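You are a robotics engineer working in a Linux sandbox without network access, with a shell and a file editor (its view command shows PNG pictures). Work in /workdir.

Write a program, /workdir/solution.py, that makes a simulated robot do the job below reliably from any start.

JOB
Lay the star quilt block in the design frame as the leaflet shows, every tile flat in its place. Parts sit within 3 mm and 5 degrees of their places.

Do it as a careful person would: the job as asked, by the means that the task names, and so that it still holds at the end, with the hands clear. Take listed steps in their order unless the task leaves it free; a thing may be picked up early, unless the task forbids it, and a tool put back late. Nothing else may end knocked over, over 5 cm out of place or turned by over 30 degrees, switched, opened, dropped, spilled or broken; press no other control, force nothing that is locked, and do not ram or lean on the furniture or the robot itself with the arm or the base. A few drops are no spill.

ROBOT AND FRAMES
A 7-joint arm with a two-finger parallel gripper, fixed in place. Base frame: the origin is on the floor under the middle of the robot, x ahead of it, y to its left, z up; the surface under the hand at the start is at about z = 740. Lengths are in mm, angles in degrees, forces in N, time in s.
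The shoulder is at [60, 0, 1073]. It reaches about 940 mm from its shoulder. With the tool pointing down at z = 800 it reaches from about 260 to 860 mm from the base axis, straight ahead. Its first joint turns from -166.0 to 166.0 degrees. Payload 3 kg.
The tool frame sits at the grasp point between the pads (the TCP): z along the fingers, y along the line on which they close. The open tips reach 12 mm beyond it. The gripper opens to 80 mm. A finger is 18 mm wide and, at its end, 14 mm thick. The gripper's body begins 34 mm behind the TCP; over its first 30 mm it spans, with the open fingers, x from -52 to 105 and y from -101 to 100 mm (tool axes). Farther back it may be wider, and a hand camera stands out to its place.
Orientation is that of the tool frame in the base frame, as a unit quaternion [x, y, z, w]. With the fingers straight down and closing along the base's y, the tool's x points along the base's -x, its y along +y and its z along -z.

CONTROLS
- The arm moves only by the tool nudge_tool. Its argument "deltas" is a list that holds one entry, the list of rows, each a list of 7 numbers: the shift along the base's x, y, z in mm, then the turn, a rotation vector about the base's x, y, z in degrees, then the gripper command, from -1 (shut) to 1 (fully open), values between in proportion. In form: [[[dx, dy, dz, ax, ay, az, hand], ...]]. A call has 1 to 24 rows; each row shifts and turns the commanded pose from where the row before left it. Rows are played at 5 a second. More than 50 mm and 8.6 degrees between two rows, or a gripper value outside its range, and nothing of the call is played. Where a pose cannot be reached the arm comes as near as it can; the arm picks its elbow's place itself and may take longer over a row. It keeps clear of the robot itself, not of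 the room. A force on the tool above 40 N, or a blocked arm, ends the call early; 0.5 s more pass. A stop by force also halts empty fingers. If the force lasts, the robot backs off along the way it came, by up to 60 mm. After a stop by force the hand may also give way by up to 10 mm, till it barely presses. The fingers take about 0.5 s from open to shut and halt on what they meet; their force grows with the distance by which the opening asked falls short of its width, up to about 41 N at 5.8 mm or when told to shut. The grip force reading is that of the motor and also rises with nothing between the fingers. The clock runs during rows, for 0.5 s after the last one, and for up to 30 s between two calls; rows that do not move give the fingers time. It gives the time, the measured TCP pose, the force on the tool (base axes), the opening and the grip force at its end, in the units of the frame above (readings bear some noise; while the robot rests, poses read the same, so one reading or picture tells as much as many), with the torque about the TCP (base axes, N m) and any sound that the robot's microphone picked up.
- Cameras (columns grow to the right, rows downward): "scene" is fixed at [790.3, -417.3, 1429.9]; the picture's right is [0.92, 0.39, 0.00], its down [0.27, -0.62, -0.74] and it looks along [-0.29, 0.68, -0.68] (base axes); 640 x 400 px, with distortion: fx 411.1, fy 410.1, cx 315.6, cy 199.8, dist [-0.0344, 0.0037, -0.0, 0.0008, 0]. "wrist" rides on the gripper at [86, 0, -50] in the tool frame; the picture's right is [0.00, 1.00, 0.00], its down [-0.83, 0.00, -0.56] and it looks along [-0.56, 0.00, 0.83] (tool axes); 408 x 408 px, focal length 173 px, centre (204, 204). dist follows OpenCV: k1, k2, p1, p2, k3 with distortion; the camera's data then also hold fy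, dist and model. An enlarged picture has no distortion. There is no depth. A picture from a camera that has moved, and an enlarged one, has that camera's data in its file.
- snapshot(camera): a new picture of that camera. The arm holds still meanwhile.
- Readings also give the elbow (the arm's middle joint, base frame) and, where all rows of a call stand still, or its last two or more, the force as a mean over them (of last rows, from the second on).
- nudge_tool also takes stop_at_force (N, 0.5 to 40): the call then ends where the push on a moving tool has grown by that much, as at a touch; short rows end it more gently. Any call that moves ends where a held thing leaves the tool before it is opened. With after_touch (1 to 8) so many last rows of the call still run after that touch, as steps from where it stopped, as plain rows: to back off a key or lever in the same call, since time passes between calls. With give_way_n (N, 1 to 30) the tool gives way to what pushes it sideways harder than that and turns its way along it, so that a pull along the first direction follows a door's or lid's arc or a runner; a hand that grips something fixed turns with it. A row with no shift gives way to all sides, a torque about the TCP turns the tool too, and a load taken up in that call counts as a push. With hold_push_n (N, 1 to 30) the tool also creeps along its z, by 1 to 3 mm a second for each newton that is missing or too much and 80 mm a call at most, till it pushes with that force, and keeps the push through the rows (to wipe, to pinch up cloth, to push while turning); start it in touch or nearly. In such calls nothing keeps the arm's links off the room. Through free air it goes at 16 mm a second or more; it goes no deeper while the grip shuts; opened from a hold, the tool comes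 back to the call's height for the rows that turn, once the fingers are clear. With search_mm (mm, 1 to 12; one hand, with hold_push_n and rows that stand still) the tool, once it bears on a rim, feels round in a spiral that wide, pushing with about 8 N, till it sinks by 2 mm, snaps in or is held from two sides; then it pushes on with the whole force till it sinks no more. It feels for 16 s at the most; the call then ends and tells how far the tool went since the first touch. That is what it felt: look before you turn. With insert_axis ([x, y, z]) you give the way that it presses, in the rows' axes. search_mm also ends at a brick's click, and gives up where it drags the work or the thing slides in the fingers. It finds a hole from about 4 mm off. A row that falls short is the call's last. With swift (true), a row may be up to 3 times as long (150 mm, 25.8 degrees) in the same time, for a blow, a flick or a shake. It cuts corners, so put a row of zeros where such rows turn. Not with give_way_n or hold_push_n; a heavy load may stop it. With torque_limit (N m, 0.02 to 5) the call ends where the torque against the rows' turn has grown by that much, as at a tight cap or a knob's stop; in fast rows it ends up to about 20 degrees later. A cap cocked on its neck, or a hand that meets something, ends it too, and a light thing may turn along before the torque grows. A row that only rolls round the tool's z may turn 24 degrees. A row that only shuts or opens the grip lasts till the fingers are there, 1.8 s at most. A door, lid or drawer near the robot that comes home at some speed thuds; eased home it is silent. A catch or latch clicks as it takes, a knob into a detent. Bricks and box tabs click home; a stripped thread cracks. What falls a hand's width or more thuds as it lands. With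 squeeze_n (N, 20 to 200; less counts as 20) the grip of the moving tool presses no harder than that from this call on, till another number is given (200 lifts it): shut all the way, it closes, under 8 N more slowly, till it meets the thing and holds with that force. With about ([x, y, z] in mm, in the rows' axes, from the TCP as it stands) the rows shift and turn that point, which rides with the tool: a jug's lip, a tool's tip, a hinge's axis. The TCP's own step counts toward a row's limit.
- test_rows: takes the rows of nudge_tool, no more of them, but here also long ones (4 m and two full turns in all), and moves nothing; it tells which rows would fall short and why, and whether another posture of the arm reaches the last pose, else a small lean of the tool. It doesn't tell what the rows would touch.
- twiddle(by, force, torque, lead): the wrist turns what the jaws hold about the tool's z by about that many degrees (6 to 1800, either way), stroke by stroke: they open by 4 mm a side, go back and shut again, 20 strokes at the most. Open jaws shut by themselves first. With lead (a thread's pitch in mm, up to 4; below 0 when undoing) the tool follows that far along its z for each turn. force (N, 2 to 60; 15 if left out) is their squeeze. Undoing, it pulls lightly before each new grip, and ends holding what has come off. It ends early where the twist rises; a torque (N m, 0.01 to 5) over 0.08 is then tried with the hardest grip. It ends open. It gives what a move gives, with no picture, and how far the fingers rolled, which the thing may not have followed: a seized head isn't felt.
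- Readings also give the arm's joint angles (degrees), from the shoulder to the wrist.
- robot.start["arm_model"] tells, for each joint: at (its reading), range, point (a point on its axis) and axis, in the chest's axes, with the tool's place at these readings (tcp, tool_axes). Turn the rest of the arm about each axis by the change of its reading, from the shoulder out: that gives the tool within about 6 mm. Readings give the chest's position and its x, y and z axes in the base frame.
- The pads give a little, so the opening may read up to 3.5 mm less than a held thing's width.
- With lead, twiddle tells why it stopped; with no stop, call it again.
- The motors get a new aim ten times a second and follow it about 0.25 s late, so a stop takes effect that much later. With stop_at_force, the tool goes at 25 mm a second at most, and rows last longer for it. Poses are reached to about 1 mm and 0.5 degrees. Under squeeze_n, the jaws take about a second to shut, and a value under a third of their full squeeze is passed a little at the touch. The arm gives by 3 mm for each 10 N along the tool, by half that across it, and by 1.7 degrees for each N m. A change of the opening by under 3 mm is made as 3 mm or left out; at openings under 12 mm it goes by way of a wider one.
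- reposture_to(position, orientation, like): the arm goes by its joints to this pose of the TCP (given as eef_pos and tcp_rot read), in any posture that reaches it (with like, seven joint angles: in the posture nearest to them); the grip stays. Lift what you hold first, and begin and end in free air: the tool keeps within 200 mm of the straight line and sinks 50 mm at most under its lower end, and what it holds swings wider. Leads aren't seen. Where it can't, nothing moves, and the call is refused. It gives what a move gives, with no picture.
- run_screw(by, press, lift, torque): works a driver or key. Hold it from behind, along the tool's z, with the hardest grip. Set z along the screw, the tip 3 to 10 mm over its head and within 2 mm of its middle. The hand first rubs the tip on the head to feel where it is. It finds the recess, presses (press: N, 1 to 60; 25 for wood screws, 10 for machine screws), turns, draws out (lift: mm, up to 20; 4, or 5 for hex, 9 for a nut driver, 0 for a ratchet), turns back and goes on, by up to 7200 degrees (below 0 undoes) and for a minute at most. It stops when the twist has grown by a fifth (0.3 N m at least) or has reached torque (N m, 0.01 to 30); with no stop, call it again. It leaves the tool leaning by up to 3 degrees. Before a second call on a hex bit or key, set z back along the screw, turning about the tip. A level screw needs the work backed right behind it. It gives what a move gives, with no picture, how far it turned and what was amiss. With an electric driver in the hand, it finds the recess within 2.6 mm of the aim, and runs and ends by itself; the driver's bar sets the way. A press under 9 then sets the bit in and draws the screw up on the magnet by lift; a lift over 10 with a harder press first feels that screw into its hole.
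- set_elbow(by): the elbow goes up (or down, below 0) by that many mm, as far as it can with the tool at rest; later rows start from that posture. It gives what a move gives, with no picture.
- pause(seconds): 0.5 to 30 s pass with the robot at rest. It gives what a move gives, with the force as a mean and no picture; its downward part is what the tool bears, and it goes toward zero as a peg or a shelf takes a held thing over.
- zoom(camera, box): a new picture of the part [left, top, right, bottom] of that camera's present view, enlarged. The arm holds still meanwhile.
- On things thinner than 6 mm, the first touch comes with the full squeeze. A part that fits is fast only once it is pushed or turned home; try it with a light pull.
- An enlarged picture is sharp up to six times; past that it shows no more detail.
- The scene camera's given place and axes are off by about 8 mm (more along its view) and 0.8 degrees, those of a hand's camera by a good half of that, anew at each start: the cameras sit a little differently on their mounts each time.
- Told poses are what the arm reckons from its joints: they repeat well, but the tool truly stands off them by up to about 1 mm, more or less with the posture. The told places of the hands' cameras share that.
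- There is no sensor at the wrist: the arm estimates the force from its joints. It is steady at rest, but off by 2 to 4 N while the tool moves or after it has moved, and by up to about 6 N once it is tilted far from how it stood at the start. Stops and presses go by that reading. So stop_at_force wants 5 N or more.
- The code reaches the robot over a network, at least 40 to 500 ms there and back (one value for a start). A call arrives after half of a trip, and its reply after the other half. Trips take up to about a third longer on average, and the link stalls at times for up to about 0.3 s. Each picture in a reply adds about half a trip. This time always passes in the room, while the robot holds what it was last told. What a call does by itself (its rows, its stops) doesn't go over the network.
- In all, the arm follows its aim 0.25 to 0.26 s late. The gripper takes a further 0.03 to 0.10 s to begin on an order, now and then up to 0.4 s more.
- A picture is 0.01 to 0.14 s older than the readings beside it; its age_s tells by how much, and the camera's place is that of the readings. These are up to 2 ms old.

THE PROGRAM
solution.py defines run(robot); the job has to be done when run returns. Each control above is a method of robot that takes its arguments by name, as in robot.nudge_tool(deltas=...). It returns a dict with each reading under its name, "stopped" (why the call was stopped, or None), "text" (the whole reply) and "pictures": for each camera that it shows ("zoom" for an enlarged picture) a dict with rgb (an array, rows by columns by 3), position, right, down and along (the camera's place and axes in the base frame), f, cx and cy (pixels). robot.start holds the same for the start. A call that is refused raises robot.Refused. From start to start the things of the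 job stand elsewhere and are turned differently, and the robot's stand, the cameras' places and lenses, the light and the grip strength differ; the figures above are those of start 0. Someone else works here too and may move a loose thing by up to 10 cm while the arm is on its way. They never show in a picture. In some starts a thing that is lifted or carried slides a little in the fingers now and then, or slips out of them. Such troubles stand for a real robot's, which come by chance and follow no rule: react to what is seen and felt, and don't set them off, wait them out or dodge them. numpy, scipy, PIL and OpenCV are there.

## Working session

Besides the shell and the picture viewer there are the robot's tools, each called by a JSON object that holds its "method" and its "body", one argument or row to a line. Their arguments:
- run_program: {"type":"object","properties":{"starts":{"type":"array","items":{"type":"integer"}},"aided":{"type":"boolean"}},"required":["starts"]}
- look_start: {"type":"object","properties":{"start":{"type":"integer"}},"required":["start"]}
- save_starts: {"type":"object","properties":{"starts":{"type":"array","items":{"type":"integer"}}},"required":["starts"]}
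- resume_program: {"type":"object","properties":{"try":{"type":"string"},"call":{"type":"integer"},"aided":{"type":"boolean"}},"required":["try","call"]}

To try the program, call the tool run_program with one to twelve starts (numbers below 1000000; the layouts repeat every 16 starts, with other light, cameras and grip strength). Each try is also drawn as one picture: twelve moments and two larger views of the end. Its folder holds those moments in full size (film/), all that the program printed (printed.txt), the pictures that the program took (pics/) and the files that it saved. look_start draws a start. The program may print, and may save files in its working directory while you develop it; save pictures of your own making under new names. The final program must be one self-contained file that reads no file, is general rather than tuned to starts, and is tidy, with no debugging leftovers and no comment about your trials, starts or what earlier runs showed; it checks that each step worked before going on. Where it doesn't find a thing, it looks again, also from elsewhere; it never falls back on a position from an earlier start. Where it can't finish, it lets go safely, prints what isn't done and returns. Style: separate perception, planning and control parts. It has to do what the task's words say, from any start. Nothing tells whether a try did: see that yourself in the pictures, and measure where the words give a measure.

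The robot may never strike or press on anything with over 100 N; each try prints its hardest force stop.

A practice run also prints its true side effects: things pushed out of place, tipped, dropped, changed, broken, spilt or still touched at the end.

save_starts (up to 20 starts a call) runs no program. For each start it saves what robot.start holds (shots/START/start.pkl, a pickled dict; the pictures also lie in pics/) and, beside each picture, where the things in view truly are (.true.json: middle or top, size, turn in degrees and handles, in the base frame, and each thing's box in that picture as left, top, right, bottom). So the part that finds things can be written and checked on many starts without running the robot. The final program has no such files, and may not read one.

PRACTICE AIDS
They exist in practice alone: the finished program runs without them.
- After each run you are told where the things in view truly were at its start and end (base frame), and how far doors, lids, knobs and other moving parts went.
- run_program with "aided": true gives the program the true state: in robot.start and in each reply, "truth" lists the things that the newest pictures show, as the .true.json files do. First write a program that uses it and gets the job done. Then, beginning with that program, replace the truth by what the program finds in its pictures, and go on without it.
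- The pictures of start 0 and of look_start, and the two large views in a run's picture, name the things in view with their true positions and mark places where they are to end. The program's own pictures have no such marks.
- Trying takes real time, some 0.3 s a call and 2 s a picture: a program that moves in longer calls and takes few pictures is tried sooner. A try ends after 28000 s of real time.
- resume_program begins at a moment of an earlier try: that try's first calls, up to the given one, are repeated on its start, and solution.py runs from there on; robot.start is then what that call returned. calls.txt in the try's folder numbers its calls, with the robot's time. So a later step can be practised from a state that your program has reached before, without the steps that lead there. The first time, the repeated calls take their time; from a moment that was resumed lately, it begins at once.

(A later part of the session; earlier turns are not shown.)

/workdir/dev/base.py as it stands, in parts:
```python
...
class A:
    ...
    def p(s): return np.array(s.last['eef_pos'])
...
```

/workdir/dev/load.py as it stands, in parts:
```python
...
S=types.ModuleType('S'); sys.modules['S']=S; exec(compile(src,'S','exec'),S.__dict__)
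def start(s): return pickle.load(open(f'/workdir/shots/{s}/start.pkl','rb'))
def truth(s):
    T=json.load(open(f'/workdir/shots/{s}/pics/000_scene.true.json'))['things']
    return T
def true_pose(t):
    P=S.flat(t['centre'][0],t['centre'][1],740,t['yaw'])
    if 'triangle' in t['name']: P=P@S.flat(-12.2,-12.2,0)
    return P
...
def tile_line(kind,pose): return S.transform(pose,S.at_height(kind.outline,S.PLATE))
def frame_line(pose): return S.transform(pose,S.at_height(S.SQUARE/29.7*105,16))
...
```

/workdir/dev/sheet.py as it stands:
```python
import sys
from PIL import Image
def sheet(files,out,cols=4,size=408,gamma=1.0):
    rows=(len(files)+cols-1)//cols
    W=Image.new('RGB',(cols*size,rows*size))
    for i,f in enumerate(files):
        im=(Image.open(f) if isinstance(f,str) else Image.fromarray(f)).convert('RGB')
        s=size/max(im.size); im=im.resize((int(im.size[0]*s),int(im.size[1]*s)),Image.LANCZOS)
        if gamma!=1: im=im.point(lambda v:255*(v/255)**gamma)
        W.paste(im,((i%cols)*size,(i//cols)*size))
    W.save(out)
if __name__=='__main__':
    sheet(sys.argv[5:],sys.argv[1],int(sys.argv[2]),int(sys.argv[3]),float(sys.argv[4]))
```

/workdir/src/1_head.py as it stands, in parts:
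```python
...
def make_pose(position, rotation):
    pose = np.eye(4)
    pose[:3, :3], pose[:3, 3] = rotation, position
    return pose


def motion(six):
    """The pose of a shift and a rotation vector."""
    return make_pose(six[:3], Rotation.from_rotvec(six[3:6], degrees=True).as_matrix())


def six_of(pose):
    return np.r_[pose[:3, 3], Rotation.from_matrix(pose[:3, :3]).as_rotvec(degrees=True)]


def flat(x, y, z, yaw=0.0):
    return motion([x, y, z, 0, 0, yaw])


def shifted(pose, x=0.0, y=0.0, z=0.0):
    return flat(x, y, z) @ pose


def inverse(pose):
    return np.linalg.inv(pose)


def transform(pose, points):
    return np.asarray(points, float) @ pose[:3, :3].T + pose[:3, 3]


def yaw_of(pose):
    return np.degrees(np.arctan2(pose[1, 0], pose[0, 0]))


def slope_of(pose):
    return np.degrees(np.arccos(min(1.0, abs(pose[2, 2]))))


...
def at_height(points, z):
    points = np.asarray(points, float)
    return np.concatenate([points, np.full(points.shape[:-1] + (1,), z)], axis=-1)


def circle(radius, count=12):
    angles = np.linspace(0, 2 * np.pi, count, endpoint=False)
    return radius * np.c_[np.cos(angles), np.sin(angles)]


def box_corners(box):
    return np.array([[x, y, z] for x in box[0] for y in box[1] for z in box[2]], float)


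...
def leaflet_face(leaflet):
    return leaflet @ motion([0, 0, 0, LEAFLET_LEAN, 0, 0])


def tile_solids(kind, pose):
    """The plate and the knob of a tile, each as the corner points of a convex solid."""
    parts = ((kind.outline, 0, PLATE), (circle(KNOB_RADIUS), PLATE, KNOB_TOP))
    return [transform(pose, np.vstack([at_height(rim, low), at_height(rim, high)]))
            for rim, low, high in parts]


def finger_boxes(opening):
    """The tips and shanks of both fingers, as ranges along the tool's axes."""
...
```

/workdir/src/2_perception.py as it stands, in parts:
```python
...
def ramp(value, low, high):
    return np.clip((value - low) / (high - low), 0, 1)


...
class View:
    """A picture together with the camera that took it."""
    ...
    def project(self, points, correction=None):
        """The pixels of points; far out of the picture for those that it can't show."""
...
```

View /tmp/a.png

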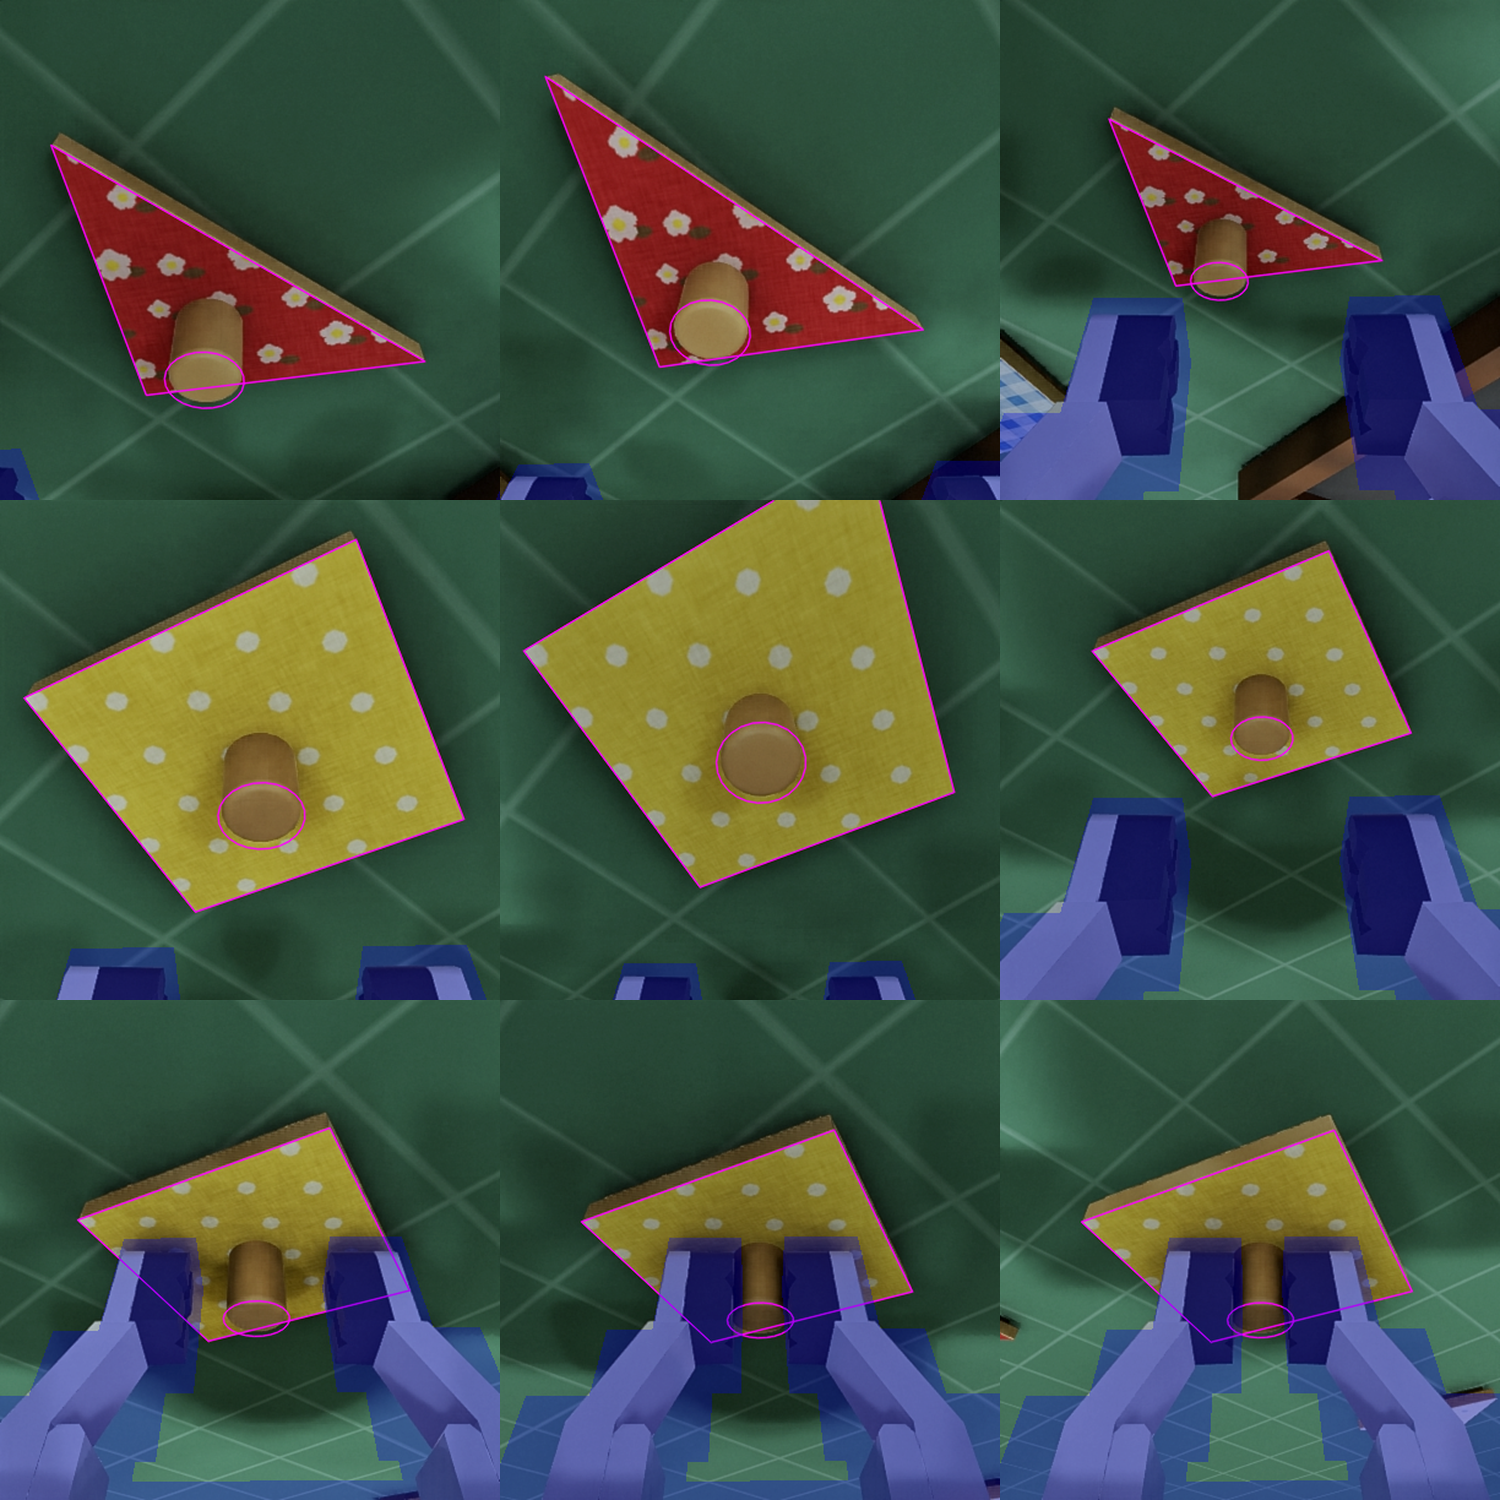

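```bash
cd /workdir/dev; cat > lay.py <<'E'
from load import *
ims=[]
for s in range(16):
    T=truth(s); im=np.full((500,500,3),255,np.uint8)
    def px(p): p=np.atleast_2d(p); return np.c_[250-p[:,1]/3.8,420-p[:,0]/3.8*1].astype(np.int32)
    R=[]
    for t in T:
        P=true_pose(t)
        if 'tile' in t['name']:
            k=[k for k in S.STEPS if t['name'].startswith(k.name)][0]
            cv2.fillPoly(im,[px(tile_line(k,P))],{'yellow':(220,200,0),'red':(220,0,0),'cream':(180,170,140),'blue':(0,0,220)}[k.name])
            R.append((round(np.hypot(P[0,3]-60,P[1,3])),k.name[0]))
        elif 'frame' in t['name']: cv2.polylines(im,[px(frame_line(P))],True,(100,50,0),2)
        else:
            print('   ',t) if s<2 else 0
            cv2.polylines(im,[px(S.transform(P,S.at_height(S.SQUARE/29.7*np.array(t['size'][:2])/2,0)))],True,(0,0,0),1)
    for r in (300,795,885): cv2.circle(im,tuple(int(a) for a in px([60,0])[0]),int(r/3.8),(0,150,0),1)
    cv2.putText(im,str(s),(10,200),0,1,(0,0,0),2)
    print(s,sorted(R)[::-1][:5],min(R)); ims.append(im[160:])
Image.fromarray(np.vstack([np.hstack(ims[i:i+4]) for i in (0,4,8,12)])).save('/tmp/a.png')
E
python3 lay.py
```

```text
    {'name': 'leaflet', 'centre': [707.0, 520.0, 873.0], 'size': [420.0, 193.0, 265.0], 'yaw': -51.0, 'tilt': 0, 'foot_top_z': [740.0, 1005.0], 'box': [356, 39, 509, 223]}
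0 [(773, 'c'), (680, 'b'), (666, 'c'), (625, 'r'), (623, 'c')] (357, 'r')
1 [(829, 'b'), (828, 'r'), (804, 'b'), (738, 'b'), (695, 'c')] (488, 'r')
2 [(812, 'c'), (771, 'r'), (754, 'r'), (734, 'c'), (719, 'b')] (417, 'b')
3 [(787, 'r'), (764, 'c'), (757, 'c'), (690, 'b'), (662, 'c')] (401, 'b')
4 [(837, 'b'), (827, 'r'), (826, 'b'), (809, 'y'), (768, 'r')] (517, 'c')
5 [(866, 'r'), (838, 'b'), (802, 'y'), (773, 'b'), (766, 'r')] (565, 'r')
6 [(889, 'b'), (884, 'b'), (831, 'y'), (782, 'r'), (769, 'c')] (500, 'r')
7 [(870, 'c'), (832, 'c'), (799, 'r'), (778, 'b'), (766, 'c')] (475, 'c')
8 [(858, 'c'), (813, 'c'), (781, 'r'), (772, 'r'), (761, 'b')] (486, 'b')
9 [(789, 'b'), (785, 'c'), (783, 'b'), (750, 'b'), (726, 'r')] (488, 'c')
10 [(872, 'y'), (831, 'b'), (805, 'c'), (749, 'r'), (749, 'b')] (475, 'b')
11 [(739, 'b'), (728, 'b'), (727, 'c'), (683, 'b'), (651, 'r')] (368, 'r')
12 [(840, 'b'), (811, 'r'), (780, 'c'), (760, 'c'), (707, 'c')] (474, 'y')
13 [(716, 'c'), (709, 'r'), (686, 'r'), (621, 'b'), (603, 'b')] (332, 'b')
14 [(877, 'c'), (803, 'r'), (795, 'c'), (771, 'b'), (760, 'r')] (584, 'c')
15 [(853, 'b'), (825, 'r'), (816, 'c'), (776, 'c'), (774, 'y')] (528, 'b')
```

View /tmp/a.png

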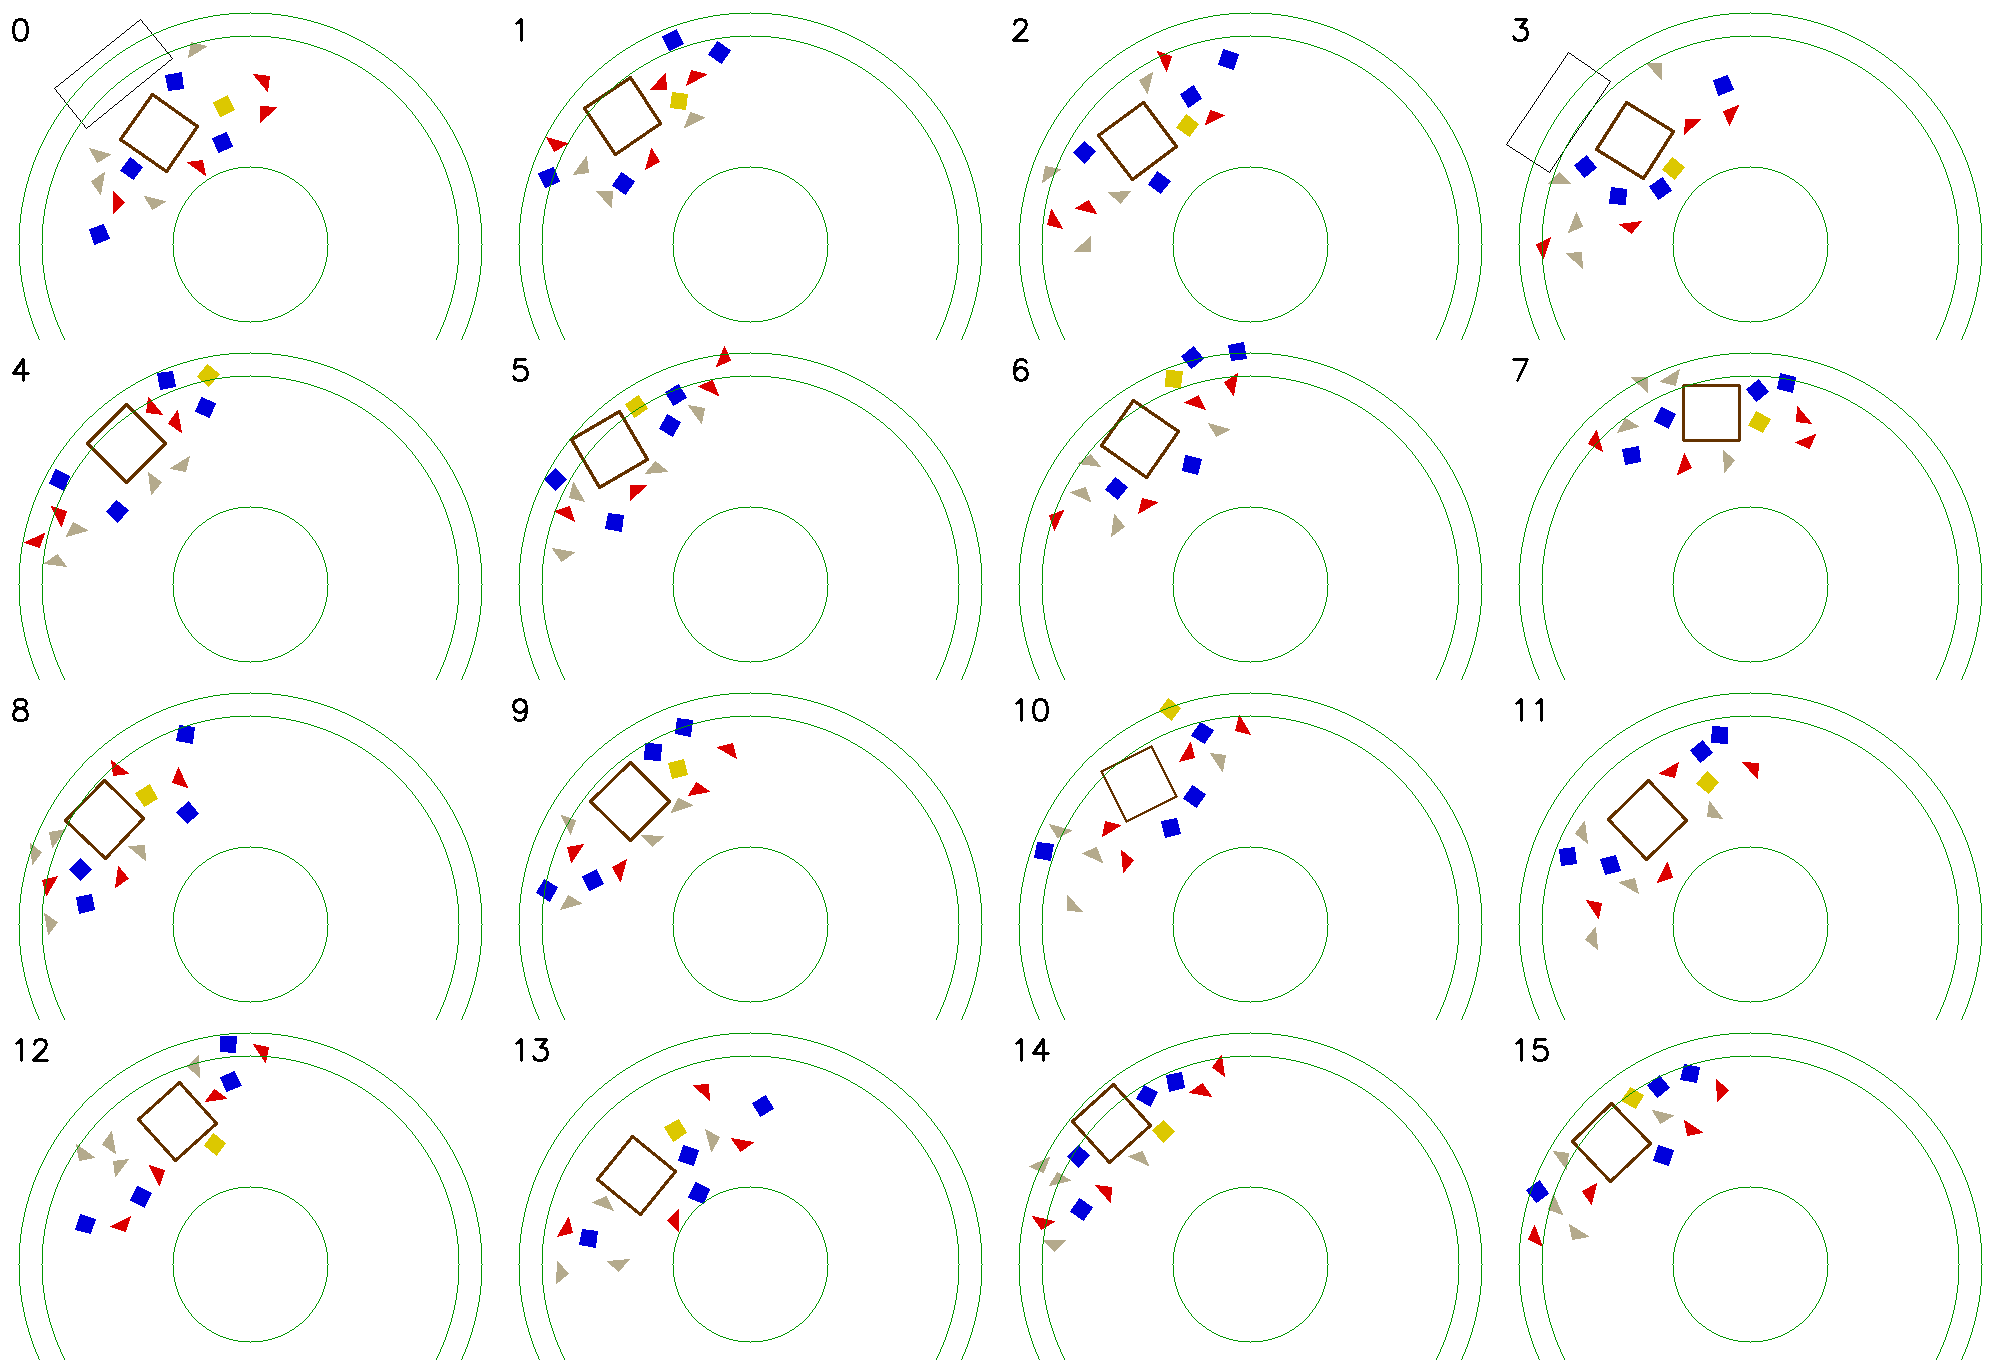

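```bash
cd /workdir; for s in 0 14; do grep -v '^shot' runs/005_start$s/printed.txt | cut -c1-200 | head -22; done; grep -n '^shot d0' runs/005_start14/printed.txt | cut -c1-100; cat runs/005_start0/calls.txt | head -12
```

```text
start 1798476095.8730009 /workdir/runs/005_start0 True
go [483. 344. 900.] -> [483.1, 344.2, 900.1] [0.216, 0.976, 0.0, -0.001] None [-0.2, 1.8, -2.1] 80.1 [44.4, 14.1, -5.3, 128.1, 2.3, 37.9, 62.5] 1.4 [] 3.45
go [483. 344. 880.] -> [483.1, 343.9, 880.0] [-0.13, 0.991, 0.0, -0.001] None [-1.0, 0.6, -1.0] 80.1 [38.6, 16.4, 0.5, 128.3, -0.2, 35.4, 24.3] 3.1 [] 3.97
go [483. 344. 870.] -> [482.4, 343.7, 869.6] [-0.463, 0.886, 0.0, 0.001] None [-0.7, 1.1, 0.9] 80.1 [32.3, 17.7, 6.7, 128.6, -3.8, 33.8, -13.3] 5.1 [] 5.44
go [483. 344. 880.] -> [483.4, 344.3, 880.3] [0.765, -0.643, 0.001, -0.001] None [-1.7, 1.2, -2.2] 80.1 [24.8, 16.9, 14.1, 128.3, -7.1, 35.3, -55.8] 7.0 [] 5.04
go [483. 344. 900.] -> [483.0, 343.7, 899.8] [0.954, -0.299, -0.002, 0.003] None [-1.1, 1.9, -1.7] 80.1 [17.5, 15.2, 21.6, 127.8, -8.9, 38.8, -99.8] 9.0 [] 5.37
go [483. 344. 870.] -> [483.1, 343.8, 869.7] [-0.458, 0.889, -0.004, 0.0] None [-3.4, 1.5, -1.6] 80.1 [33.4, 17.7, 5.7, 128.4, -3.8, 34.1, -12.6] 12.4 [] 8.34
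go [525.6 350.8 775. ] -> [524.9, 351.1, 775.0] [-0.463, 0.886, 0.0, 0.002] None [-2.5, 0.5, -1.3] 80.1 [32.3, 34.6, 4.4, 118.7, -5.6, 26.7, -14.3] 13.6 [] 3.18
go [575.6 315.8 775. ] -> [575.5, 315.5, 774.6] [-0.463, 0.887, 0.003, -0.002] None [-2.1, -0.7, -1.5] 80.1 [26.5, 37.1, 4.7, 113.4, -4.9, 29.8, -20.6] 15.6 [] 3.95
go [483. 344. 800.] -> [482.6, 343.9, 800.9] [-0.462, 0.887, -0.002, 0.002] None [-2.7, 0.2, -2.5] 80.1 [33.4, 26.9, 5.2, 127.6, -6.2, 25.6, -11.4] 17.8 [] 3.92
fine steps
(0, 0, 0) [0.5 0.2 0. ] [-0.462, 0.887, -0.002, 0.001] 19.6
(0.3, 0, 0) [ 0.2  0.1 -0.1] [-0.462, 0.887, -0.002, 0.001] 20.4
(0.3, 0, 0) [ 0.9  0.2 -0.1] [-0.462, 0.887, -0.002, 0.001] 21.1
(-0.3, 0, 0) [0.  0.1 0.1] [-0.462, 0.887, -0.002, 0.001] 21.9
(-0.3, 0, 0) [-0.9 -0.6  0.1] [-0.463, 0.887, -0.001, 0.001] 22.6
(0, 0.5, 0) [0. 0. 0.] [-0.462, 0.887, -0.002, 0.001] 23.4
(0, -0.5, 0) [0. 0. 0.] [-0.462, 0.887, -0.002, 0.001] 24.2
(0, 0, -5) [ 0.1  0.3 -5.5] [-0.462, 0.887, -0.002, 0.001] 24.9
(0, 0, 5) [-0.4 -0.2  5.3] [-0.462, 0.887, -0.001, 0.001] 25.7
0 790 every row is in reach
0 800 every row is in reach
start 1798476096.62094 /workdir/runs/005_start14 True
go [593. 527. 900.] -> [592.9, 527.2, 900.5] [0.326, 0.946, 0.0, -0.001] None [-0.5, 0.5, -0.7] 80.1 [45.5, 47.1, -1.2, 72.8, 1.1, 60.1, 82.1] 2.3 [] 6.61
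go [593. 527. 880.] -> [592.4, 527.0, 879.3] [-0.018, 1.0, 0.001, -0.001] None [-0.9, 0.5, -1.4] 80.1 [40.7, 48.8, 5.7, 73.3, -4.9, 58.1, 44.9] 4.8 [] 5.82
go [593. 527. 870.] -> [593.6, 526.6, 870.6] [-0.358, 0.934, 0.002, 0.003] None [-2.9, 0.3, -1.7] 80.1 [35.9, 50.0, 12.5, 73.5, -11.2, 57.3, 7.9] 7.1 [] 5.53
go [593. 527. 880.] -> [592.7, 527.5, 879.3] [-0.689, 0.725, -0.001, 0.001] None [-2.0, 0.1, -1.5] 80.1 [30.9, 50.7, 20.0, 72.8, -18.0, 59.5, -33.8] 9.6 [] 6.14
go [593. 527. 900.] -> [592.6, 527.3, 900.7] [0.913, -0.407, 0.001, -0.001] None [0.5, -0.4, -3.0] 80.1 [26.0, 50.6, 27.6, 72.3, -23.9, 62.5, -76.0] 12.0 [] 6.54
go [593. 527. 870.] -> [592.6, 527.2, 868.7] [-0.357, 0.934, 0.002, 0.0] None [-1.2, -0.4, -0.3] 80.1 [36.3, 50.3, 11.9, 73.2, -10.7, 57.5, 7.9] 16.2 [] 9.9
go [636. 524. 775.] -> [635.6, 524.8, 775.8] [-0.36, 0.933, -0.002, -0.001] None [0.1, -0.3, -2.3] 80.1 [36.8, 67.7, 10.1, 55.0, -11.3, 58.2, 4.5] 18.3 [] 6.03
go [676.9 478.7 775. ] -> [677.9, 478.6, 775.1] [-0.359, 0.933, 0.001, -0.002] None [-0.2, -0.1, -1.9] 80.1 [32.4, 68.8, 10.0, 53.2, -10.7, 59.1, -0.5] 22.2 [] 4.69
go [593. 527. 800.] -> [593.6, 526.2, 801.0] [-0.357, 0.934, -0.002, 0.005] None [-2.1, 0.8, -1.7] 80.1 [37.3, 56.5, 10.4, 72.5, -11.7, 51.6, 8.5] 26.0 [] 4.71
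fine steps
(0, 0, 0) [-1.5  0.5 -0.6] [-0.358, 0.934, -0.001, 0.004] 29.5
(0.3, 0, 0) [ 0.8 -0.3  0.2] [-0.358, 0.934, -0.001, 0.004] 31.2
(0.3, 0, 0) [-0.1  0.  -0.1] [-0.358, 0.934, -0.001, 0.004] 32.2
(-0.3, 0, 0) [0. 0. 0.] [-0.358, 0.934, -0.001, 0.004] 33.2
(-0.3, 0, 0) [0. 0. 0.] [-0.358, 0.934, -0.001, 0.004] 34.2
(0, 0.5, 0) [-0.9  0.4 -1.4] [-0.358, 0.934, -0.001, 0.004] 35.1
(0, -0.5, 0) [0.1 0.  0.2] [-0.358, 0.934, -0.001, 0.004] 36.1
(0, 0, -5) [ 0.9 -0.8 -4.2] [-0.358, 0.934, -0.001, 0.004] 37.0
(0, 0, 5) [-0.2  0.1  4.2] [-0.358, 0.934, -0.001, 0.004] 38.0
0 790 every row is in reach
0 800 every row is in reach
15:shot d0 (408, 408, 3) 173.3 204.0 204.0 [571.4 468.2 827.1] 2.25 ['stopped', 'text', 'taken', 'tr
16:shot d0a (408, 408, 3) 1039.8 216.0 -354.0 [571.5 468.3 827.2] 2.29 ['stopped', 'text', '6.00 tim
17:shot d0b (408, 408, 3) 1039.8 216.0 510.0 [571.5 468.3 827.2] 2.03 ['stopped', 'text', '6.00 time
18:shot d0c (408, 408, 3) 1039.8 216.0 -54.0 [571.5 468.3 827.2] 2.08 ['stopped', 'text', '6.00 time
19:shot d0d (408, 408, 3) 707.0 832.3 832.3 [571.5 468.3 827.2] 1.94 ['stopped', 'text', '4.08 times
1 1.4 s nudge_tool
2 1.4 s snapshot
3 3.1 s nudge_tool
4 3.2 s snapshot
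5 5.1 s nudge_tool
6 5.2 s snapshot
7 7.0 s nudge_tool
8 7.1 s snapshot
9 9.0 s nudge_tool
10 9.1 s snapshot
11 9.3 s snapshot
12 12.4 s nudge_tool
```

```bash
cd /workdir; cat > src/3_planning.py <<'E'
# ----------------------------------------------------------------------------------------------
# Planning
# ----------------------------------------------------------------------------------------------

SHOULDER = np.array([60.0, 0.0, 1073.0])
HAND_LENGTH, WRIST_OFFSET, ARM_SPAN = 207.0, 88.0, 719.0
FINGER_TIP, FINGER_HALF = 12.0, 9.0
OPENING = 25.0
HAND_BOXES = [((-52, 105), (-102, 102), (-64, -34)), ((-60, 105), (-106, 106), (-130, -64)),
              ((-65, 65), (-65, 65), (-280, -130))]
LOAD_BOX = ((-48, 48), (-48, 48), (-34, 25))
TILTS = (0, 4, 8, 12, 16, 20, 24, 28, 32, 35, 38, 41)
HEADROOM = 12.0
LEAFLET_MARGIN = 18.0
SPOTS = np.array([SHOULDER[:2] + radius * np.array([np.cos(angle), np.sin(angle)])
                  for radius in range(460, 781, 20) for angle in np.radians(np.arange(-140, 141, 2))])


def tool_pose(position, heading, tilt=0.0):
    """The hand with its camera toward `heading` and its fingers leaning that way by `tilt`."""
    return flat(*position, heading) @ np.diag([1, -1, -1, 1]) @ motion([0, 0, 0, 0, tilt, 0])


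def bearing_of(pose):
    x, y = pose[:2, 3] - SHOULDER[:2]
    return np.degrees(np.arctan2(y, x))


def radius_of(pose):
    return np.linalg.norm(pose[:2, 3] - SHOULDER[:2])


def polar(radius, bearing, z):
    return transform(flat(*SHOULDER[:2], 0, bearing), [radius, 0, z])


def heading_of(tool):
    """The hand's heading, counted so that the wrist can turn from any one to any other."""
    heading, bearing = np.degrees(np.arctan2(tool[1, 1], tool[0, 1])) + 90, bearing_of(tool)
    return bearing + 45 + (heading - bearing - 45) % 360


def wrist_of(tool):
    flange = transform(tool, [0, 0, -HAND_LENGTH])
    inward = np.cross(tool[:3, 2], np.cross(SHOULDER - flange, tool[:3, 2]))
    return flange + WRIST_OFFSET * inward / np.linalg.norm(inward)


def reach_left(tool, slack=0.0):
    """How far the arm could still stretch at this pose; below 0 if it can't take the pose."""
    roll, radius, tilt = heading_of(tool) - bearing_of(tool), radius_of(tool), slope_of(tool)
    outward = tool[:2, 2] @ (tool[:2, 3] - SHOULDER[:2]) / radius
    if not 80 - slack <= roll <= 372 + slack or radius < 270 - slack:
        return -np.inf
    if tilt > 5 + slack and radius < 430:
        return -np.inf
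    if tilt > 13 + slack and (radius < 560 - 4 * slack or outward < 0.5 * np.sin(np.radians(tilt))):
        return -np.inf
    return ARM_SPAN - np.linalg.norm(wrist_of(tool) - SHOULDER)


def grip_pose(tile, heading, tilt):
    """The hand on a tile's knob, with the finger tips just clear of the cloth."""
    lean = np.radians(tilt)
    height = PLATE + 2.0 + FINGER_TIP * np.cos(lean) + FINGER_HALF * abs(np.sin(lean))
    back = (height - (PLATE + KNOB_TOP) / 2 - 1.5) * np.tan(lean)
    return tile @ flat(0, 0, 0, heading - yaw_of(tile)) @ tool_pose([-back, 0, height], 0, tilt)


def between(start, goal, step=45.0, turn=8.0):
    """Even steps along the straight way from one pose of the hand to another."""
    headings = heading_of(start), heading_of(goal)
    first, last = (flat(0, 0, 0, -heading)[:3, :3] @ pose[:3, :3]
                   for heading, pose in zip(headings, (start, goal)))
    lean = Rotation.from_matrix(last @ first.T).as_rotvec(degrees=True)
    shift, swing = goal[:3, 3] - start[:3, 3], headings[1] - headings[0]
    count = int(max(np.linalg.norm(shift) / step, (abs(swing) + np.linalg.norm(lean)) / turn)) + 1
    return [flat(*(start[:3, 3] + share * shift), headings[0] + share * swing)
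            @ motion([0, 0, 0, *(share * lean)]) @ make_pose(np.zeros(3), first)
            for share in np.arange(1, count + 1) / count]


def gap(tool, boxes, points):
    """The least distance from some points to boxes that ride with the hand; below 0 inside."""
    if not len(points):
        return np.inf
    boxes, local = np.array(boxes, float), (points - tool[:3, 3]) @ tool[:3, :3]
    beyond = np.maximum(boxes[:, None, :, 0] - local, local - boxes[:, None, :, 1])
    return beyond.max(axis=2).min()


@dataclass
class Move:
    """How to take a tile and where to put it: in a slot, turned by `turn`, or else at a spot."""
    grip: np.ndarray
    slot: Slot = None
    turn: float = 0.0
    spot: np.ndarray = None


class World:
    """What is known of the table."""

    def __init__(self):
        self.frame = self.leaflet = None
        self.slots, self.tiles = [], []
        self.bare = np.zeros(len(SPOTS), bool)

    def empty_slots(self, kind):
        return [slot for slot in self.slots if slot.kind is kind and not slot.filled]

    def placed(self, without=None):
        """The kind and pose of each tile, loose or laid."""
        return ([(tile.kind, tile.pose) for tile in self.tiles if tile is not without]
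                + [(slot.kind, self.frame @ slot.pose) for slot in self.slots if slot.filled])

    def solids(self, without=None):
        return [solid for kind, pose in self.placed(without) for solid in tile_solids(kind, pose)]

    def off_frame(self, points):
        """How far points on the table lie outside the frame."""
        return np.abs(transform(inverse(self.frame), points)[..., :2]).max(axis=-1) - FRAME_OUTER

    def goal(self, move):
        if move.slot is None:
            return move.spot
        return self.frame @ move.slot.pose @ flat(0, 0, 0, move.turn)


class Planner:
    """Chooses grips, places and ways for the hand, around all but the tile that it is to move."""

    def __init__(self, world, tile=None):
        self.world, self.tile = world, tile
        self.tall, self.low = np.zeros((0, 3)), np.zeros((0, 3))
        if world.leaflet is not None:
            grid = np.meshgrid(np.linspace(-LEAFLET_HALF, LEAFLET_HALF, 22),
                               np.linspace(0, LEAFLET_LENGTH, 16))
            self.tall = transform(leaflet_face(world.leaflet),
                                  at_height(np.stack(grid, axis=-1).reshape(-1, 2), 0))
        if world.frame is not None:
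            side = [(x, y, FRAME_TOP) for x in (FRAME_INNER, FRAME_OUTER) for y in range(-105, 106, 10)]
            parts = [transform(world.frame @ flat(0, 0, 0, turn), side) for turn in (0, 90, 180, 270)]
            for _, pose in world.placed(tile):
                doubt = 0.5 if world.off_frame(pose[:3, 3]) < 0 else 5.0
                parts.append(transform(pose, at_height(circle(KNOB_RADIUS + doubt), KNOB_TOP)))
            self.low = np.vstack(parts)

    def carry_height(self):
        """The height at which the underside of a carried tile clears all that lies about."""
        return self.low[:, 2].max(initial=TABLE + FRAME_FLOOR + KNOB_TOP) + HEADROOM

    def raised(self, tool, tile):
        return shifted(tool, z=max(self.carry_height() - tile[2, 3], 25.0))

    def room(self, tool):
        """The hand's distance from the leaflet, beyond the margin that is kept."""
        return gap(tool, [LOAD_BOX, *HAND_BOXES], self.tall) - LEAFLET_MARGIN

    def strain(self, tool, slack=0.0):
        """How awkward a pose at a knob is; infinite where the hand can't be there."""
        spare = reach_left(tool, slack)
        if spare < 1.5 - slack / 4:
            return np.inf
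        near = self.low[np.linalg.norm(self.low[:, :2] - tool[:2, 3], axis=1) < 160]
        fingers = gap(tool, finger_boxes(OPENING), near[near[:, 2] > tool[2, 3] - FINGER_TIP - 2])
        body = min(gap(tool, HAND_BOXES[:1], near),
                   transform(tool, box_corners(HAND_BOXES[0]))[:, 2].min() - TABLE - PLATE)
        room = self.room(tool)
        if min(fingers, body, room) < 1.0 - slack / 2:
            return np.inf
        return (3 * (1 - ramp(spare, 0, 14)) ** 2 + 2 * (1 - ramp(fingers, 0, 7))
                + (1 - ramp(body, 0, 8)) + (1 - ramp(room, 0, 25)) + slope_of(tool) / 12)

    def grips(self, pose, hand):
        """The ways to take a tile at this pose, as (cost, pose of the hand), the best first."""
        tilts = TILTS if slope_of(pose) < 3 else (-24, -16, -8, *TILTS[:7])
        found = []
        for tilt in tilts:
            for heading in bearing_of(pose) + np.arange(0, 360, 10):
                tool = grip_pose(pose, heading, tilt)
                swing = abs(heading_of(tool) - heading_of(hand))
                found.append((self.strain(tool) + abs(tilt) / 24 + swing / 200, tool))
        return sorted((grip for grip in found if grip[0] < np.inf), key=lambda grip: grip[0])

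    def into_slot(self, pose, grips):
        """The best move that takes the tile from this pose straight to a free slot, or None."""
        kind, best, least = self.tile.kind, None, np.inf
        for cost, grip in grips:
            if cost >= least:
                break
            hold = inverse(pose) @ grip
            for slot in self.world.empty_slots(kind):
                for turn in range(0, 360, kind.period):
                    move = Move(grip, slot, turn)
                    tool = self.world.goal(move) @ hold
                    total = cost + abs(heading_of(tool) - heading_of(grip)) / 200
                    if total < least:
                        total += self.strain(tool)
                    if total < least:
                        best, least = move, total
        return best

    def free_spots(self, near):
        """Bare places on the mat with room for a tile, the nearest first."""
        spots = at_height(SPOTS[self.world.bare], TABLE)
        spots = spots[self.world.off_frame(spots) > 60]
        for _, pose in self.world.placed(self.tile):
            spots = spots[np.linalg.norm(spots[:, :2] - pose[:2, 3], axis=1) > 95]
        return spots[np.argsort(np.linalg.norm(spots - near[:3, 3], axis=1))]

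    def onto_mat(self, pose, grips):
        """A move to a spot on the mat from which the tile can go to a slot, or None."""
        tries = 0
        for _, grip in grips[:4]:
            hold = inverse(pose) @ grip
            for spot in self.free_spots(pose)[:120]:
                swing = bearing_of(flat(*spot)) - bearing_of(pose)
                for turn in (0, -30, 15, -60, 60, 120, 180):
                    goal = flat(*spot, yaw_of(pose) + swing + turn)
                    if radius_of(goal) > 770 or self.strain(goal @ hold) > self.strain(grip) + 1.5:
                        continue
                    if self.into_slot(goal, self.grips(goal, goal @ hold)):
                        return Move(grip, spot=goal)
                    tries += 1
                    if tries > 12:
                        return None
        return None

    def plan(self, hand):
        """The next move for the tile, or None if there is no safe one."""
        pose = self.tile.pose
        grips = self.grips(pose, hand)
        return self.into_slot(pose, grips) or self.onto_mat(pose, grips)

    def route(self, start, goal, upright=False):
        """Steps from one raised pose of the hand to another, in reach and clear of the leaflet."""
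        def drawn_in(tool, by):
            position = polar(max(radius_of(tool) - by, 330), bearing_of(tool), tool[2, 3])
            return (tool_pose(position, heading_of(tool)) if upright
                    else make_pose(position, tool[:3, :3]))

        def worst(poses):
            return min(min(self.room(pose), reach_left(pose, 8.0), 0.0) for pose in poses)

        routes, enough = [], worst([start, goal]) - 1.0
        for first, last in [(0, 0), (0, 80), (80, 0), (80, 80), (0, 160), (160, 0), (160, 160),
                            (260, 260)]:
            stops = [start, *(drawn_in(tool, by) for tool, by in ((start, first), (goal, last)) if by),
                     goal]
            routes.append([pose for a, b in zip(stops, stops[1:]) for pose in between(a, b)])
            if worst(routes[-1]) >= enough:
                return routes[-1]
        return max(routes, key=worst)

E
cat > /tmp/probe.py <<'E'
import time
def run(robot):
    np.set_printoptions(precision=2,suppress=True,linewidth=170)
    st=robot.start
    P=lambda r: make_pose(r['eef_pos'],Rotation.from_quat(r['tcp_rot']).as_matrix())
    S=dict(aim=P(st),op=80)
    def follow(poses,op=None,**k):
        if op is not None: S['op']=op
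        for i in range(0,len(poses),24):
            rows=[]
            for p in poses[i:i+24]:
                rows.append([*map(float,p[:3,3]-S['aim'][:3,3]),*map(float,Rotation.from_matrix(p[:3,:3]@S['aim'][:3,:3].T).as_rotvec(degrees=True)),S['op']/40-1]); S['aim']=p
            r=robot.nudge_tool(deltas=[rows],**k)
            print('  aim',S['aim'][:3,3],'err',P(r)[:3,3]-S['aim'][:3,3],six_of(inverse(S['aim'])@P(r))[3:],'spare',round(reach_left(S['aim'],20),1),r['stopped'],r['wrist_force'],r['grip_width'],r['joint angles'],r['clock'])
            if r['stopped']: S['aim']=S['aim'].copy(); S['aim'][2,3]=r['eef_pos'][2]; break
    T=[]
    for t in st['truth']:
        if 'tile' in t['name']:
            p=flat(t['centre'][0],t['centre'][1],740,t['yaw'])
            if 'triangle' in t['name']: p=p@flat(-12.2,-12.2,0)
            T.append((radius_of(p),t['name'],p))
    T.sort(key=lambda t:-t[0])
    w=World(); pl=Planner(w)
    for r,name,p in T[:3]:
        for tilt in TILTS:
            g=grip_pose(p,bearing_of(p),tilt)
            if reach_left(g)>(8 if tilt<32 else 2): break
        print(name,r,tilt,reach_left(g))
        up=shifted(g,z=44)
        follow(pl.route(S['aim'],up,True),25)
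        robot.snapshot(camera='wrist')
        follow(between(up,shifted(g,z=16)))
        follow(between(S['aim'],g,4),stop_at_force=8)
        robot.zoom(camera='wrist',box=[104,164,304,364])
        follow([S['aim']],0)
        robot.zoom(camera='wrist',box=[104,164,304,364])
        follow(between(S['aim'],up))
        z=robot.zoom(camera='wrist',box=[104,164,304,364])
        print([t for t in z['truth'] if t['name']==name and np.hypot(*(t['centre'][:2]-p[:2,3]))<30])
        v=View(st['pictures']['scene'],np.eye(4),1); u=v.project(up[:3,3]+[0,0,30]); u=np.clip(u,[80,50],[560,350]).astype(int)
        robot.zoom(camera='scene',box=[int(u[0]-80),int(u[1]-50),int(u[0]+80),int(u[1]+50)])
        follow(between(up,shifted(g,z=10)))
        follow(between(S['aim'],g,2.5),stop_at_force=8)
        follow([S['aim']],25)
        follow(between(S['aim'],up))
E
cat src/[123]_*.py /tmp/probe.py > solution.py; python3 -c "
import pickle
for s in range(16):
    d=pickle.load(open(f'/workdir/shots/{s}/start.pkl','rb')); print(d['eef_pos'],d['chest position'],d['arm_model']['point'][1],d['tcp_rot'])"
```

```text
[390.0, 402.3, 989.3] [-0.1, -0.2, 1073.2] [60.0, 0.0, 0.0] [0.001, 1.0, 0.0, 0.0]
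[403.0, 363.2, 988.4] [-0.0, -0.1, 1073.2] [60.0, 0.0, 0.0] [0.0, 1.0, 0.0, 0.0]
[383.1, 404.2, 1063.9] [0.0, 0.1, 1073.0] [60.0, 0.0, 0.0] [0.0, 1.0, 0.0, 0.0]
[413.2, 377.5, 987.3] [0.0, -0.0, 1073.2] [60.0, 0.0, 0.0] [0.0, 1.0, 0.0, 0.0]
[66.4, 474.0, 1078.0] [-0.1, -0.1, 1073.0] [60.0, 0.0, 0.0] [0.0, 1.0, 0.0, 0.0]
[120.8, 528.9, 1010.3] [0.1, -0.0, 1073.0] [60.0, 0.0, 0.0] [0.0, 1.0, 0.0, 0.0]
[435.6, 313.9, 1025.6] [0.1, 0.1, 1073.1] [60.0, 0.0, 0.0] [0.0, 1.0, 0.0, 0.0]
[545.2, 72.5, 1082.2] [-0.2, -0.1, 1073.1] [60.0, 0.0, 0.0] [0.0, 1.0, 0.0, 0.0]
[-96.5, 430.3, 1046.9] [-0.0, -0.2, 1073.1] [60.0, 0.0, 0.0] [0.0, 1.0, 0.0, 0.0]
[377.2, 306.2, 1045.5] [0.1, -0.1, 1073.0] [60.0, 0.0, 0.0] [0.001, 1.0, 0.0, -0.001]
[484.4, 11.2, 1001.0] [-0.0, 0.0, 1072.9] [60.0, 0.0, 0.0] [0.0, 1.0, 0.0, -0.001]
[371.8, 312.1, 1080.2] [0.1, 0.0, 1073.0] [60.0, 0.0, 0.0] [0.0, 1.0, 0.0, 0.0]
[443.0, -115.1, 1025.9] [0.1, 0.1, 1073.0] [60.0, 0.0, 0.0] [0.0, 1.0, 0.0, 0.0]
[436.5, 212.4, 1018.9] [-0.0, 0.1, 1072.9] [60.0, 0.0, 0.0] [0.001, 1.0, 0.0, 0.0]
[376.9, 305.4, 993.5] [0.0, -0.1, 1073.0] [60.0, 0.0, 0.0] [0.0, 1.0, 0.0, 0.0]
[79.0, 438.8, 1007.7] [-0.1, -0.1, 1073.0] [60.0, 0.0, 0.0] [0.0, 1.0, 0.0, 0.0]
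```

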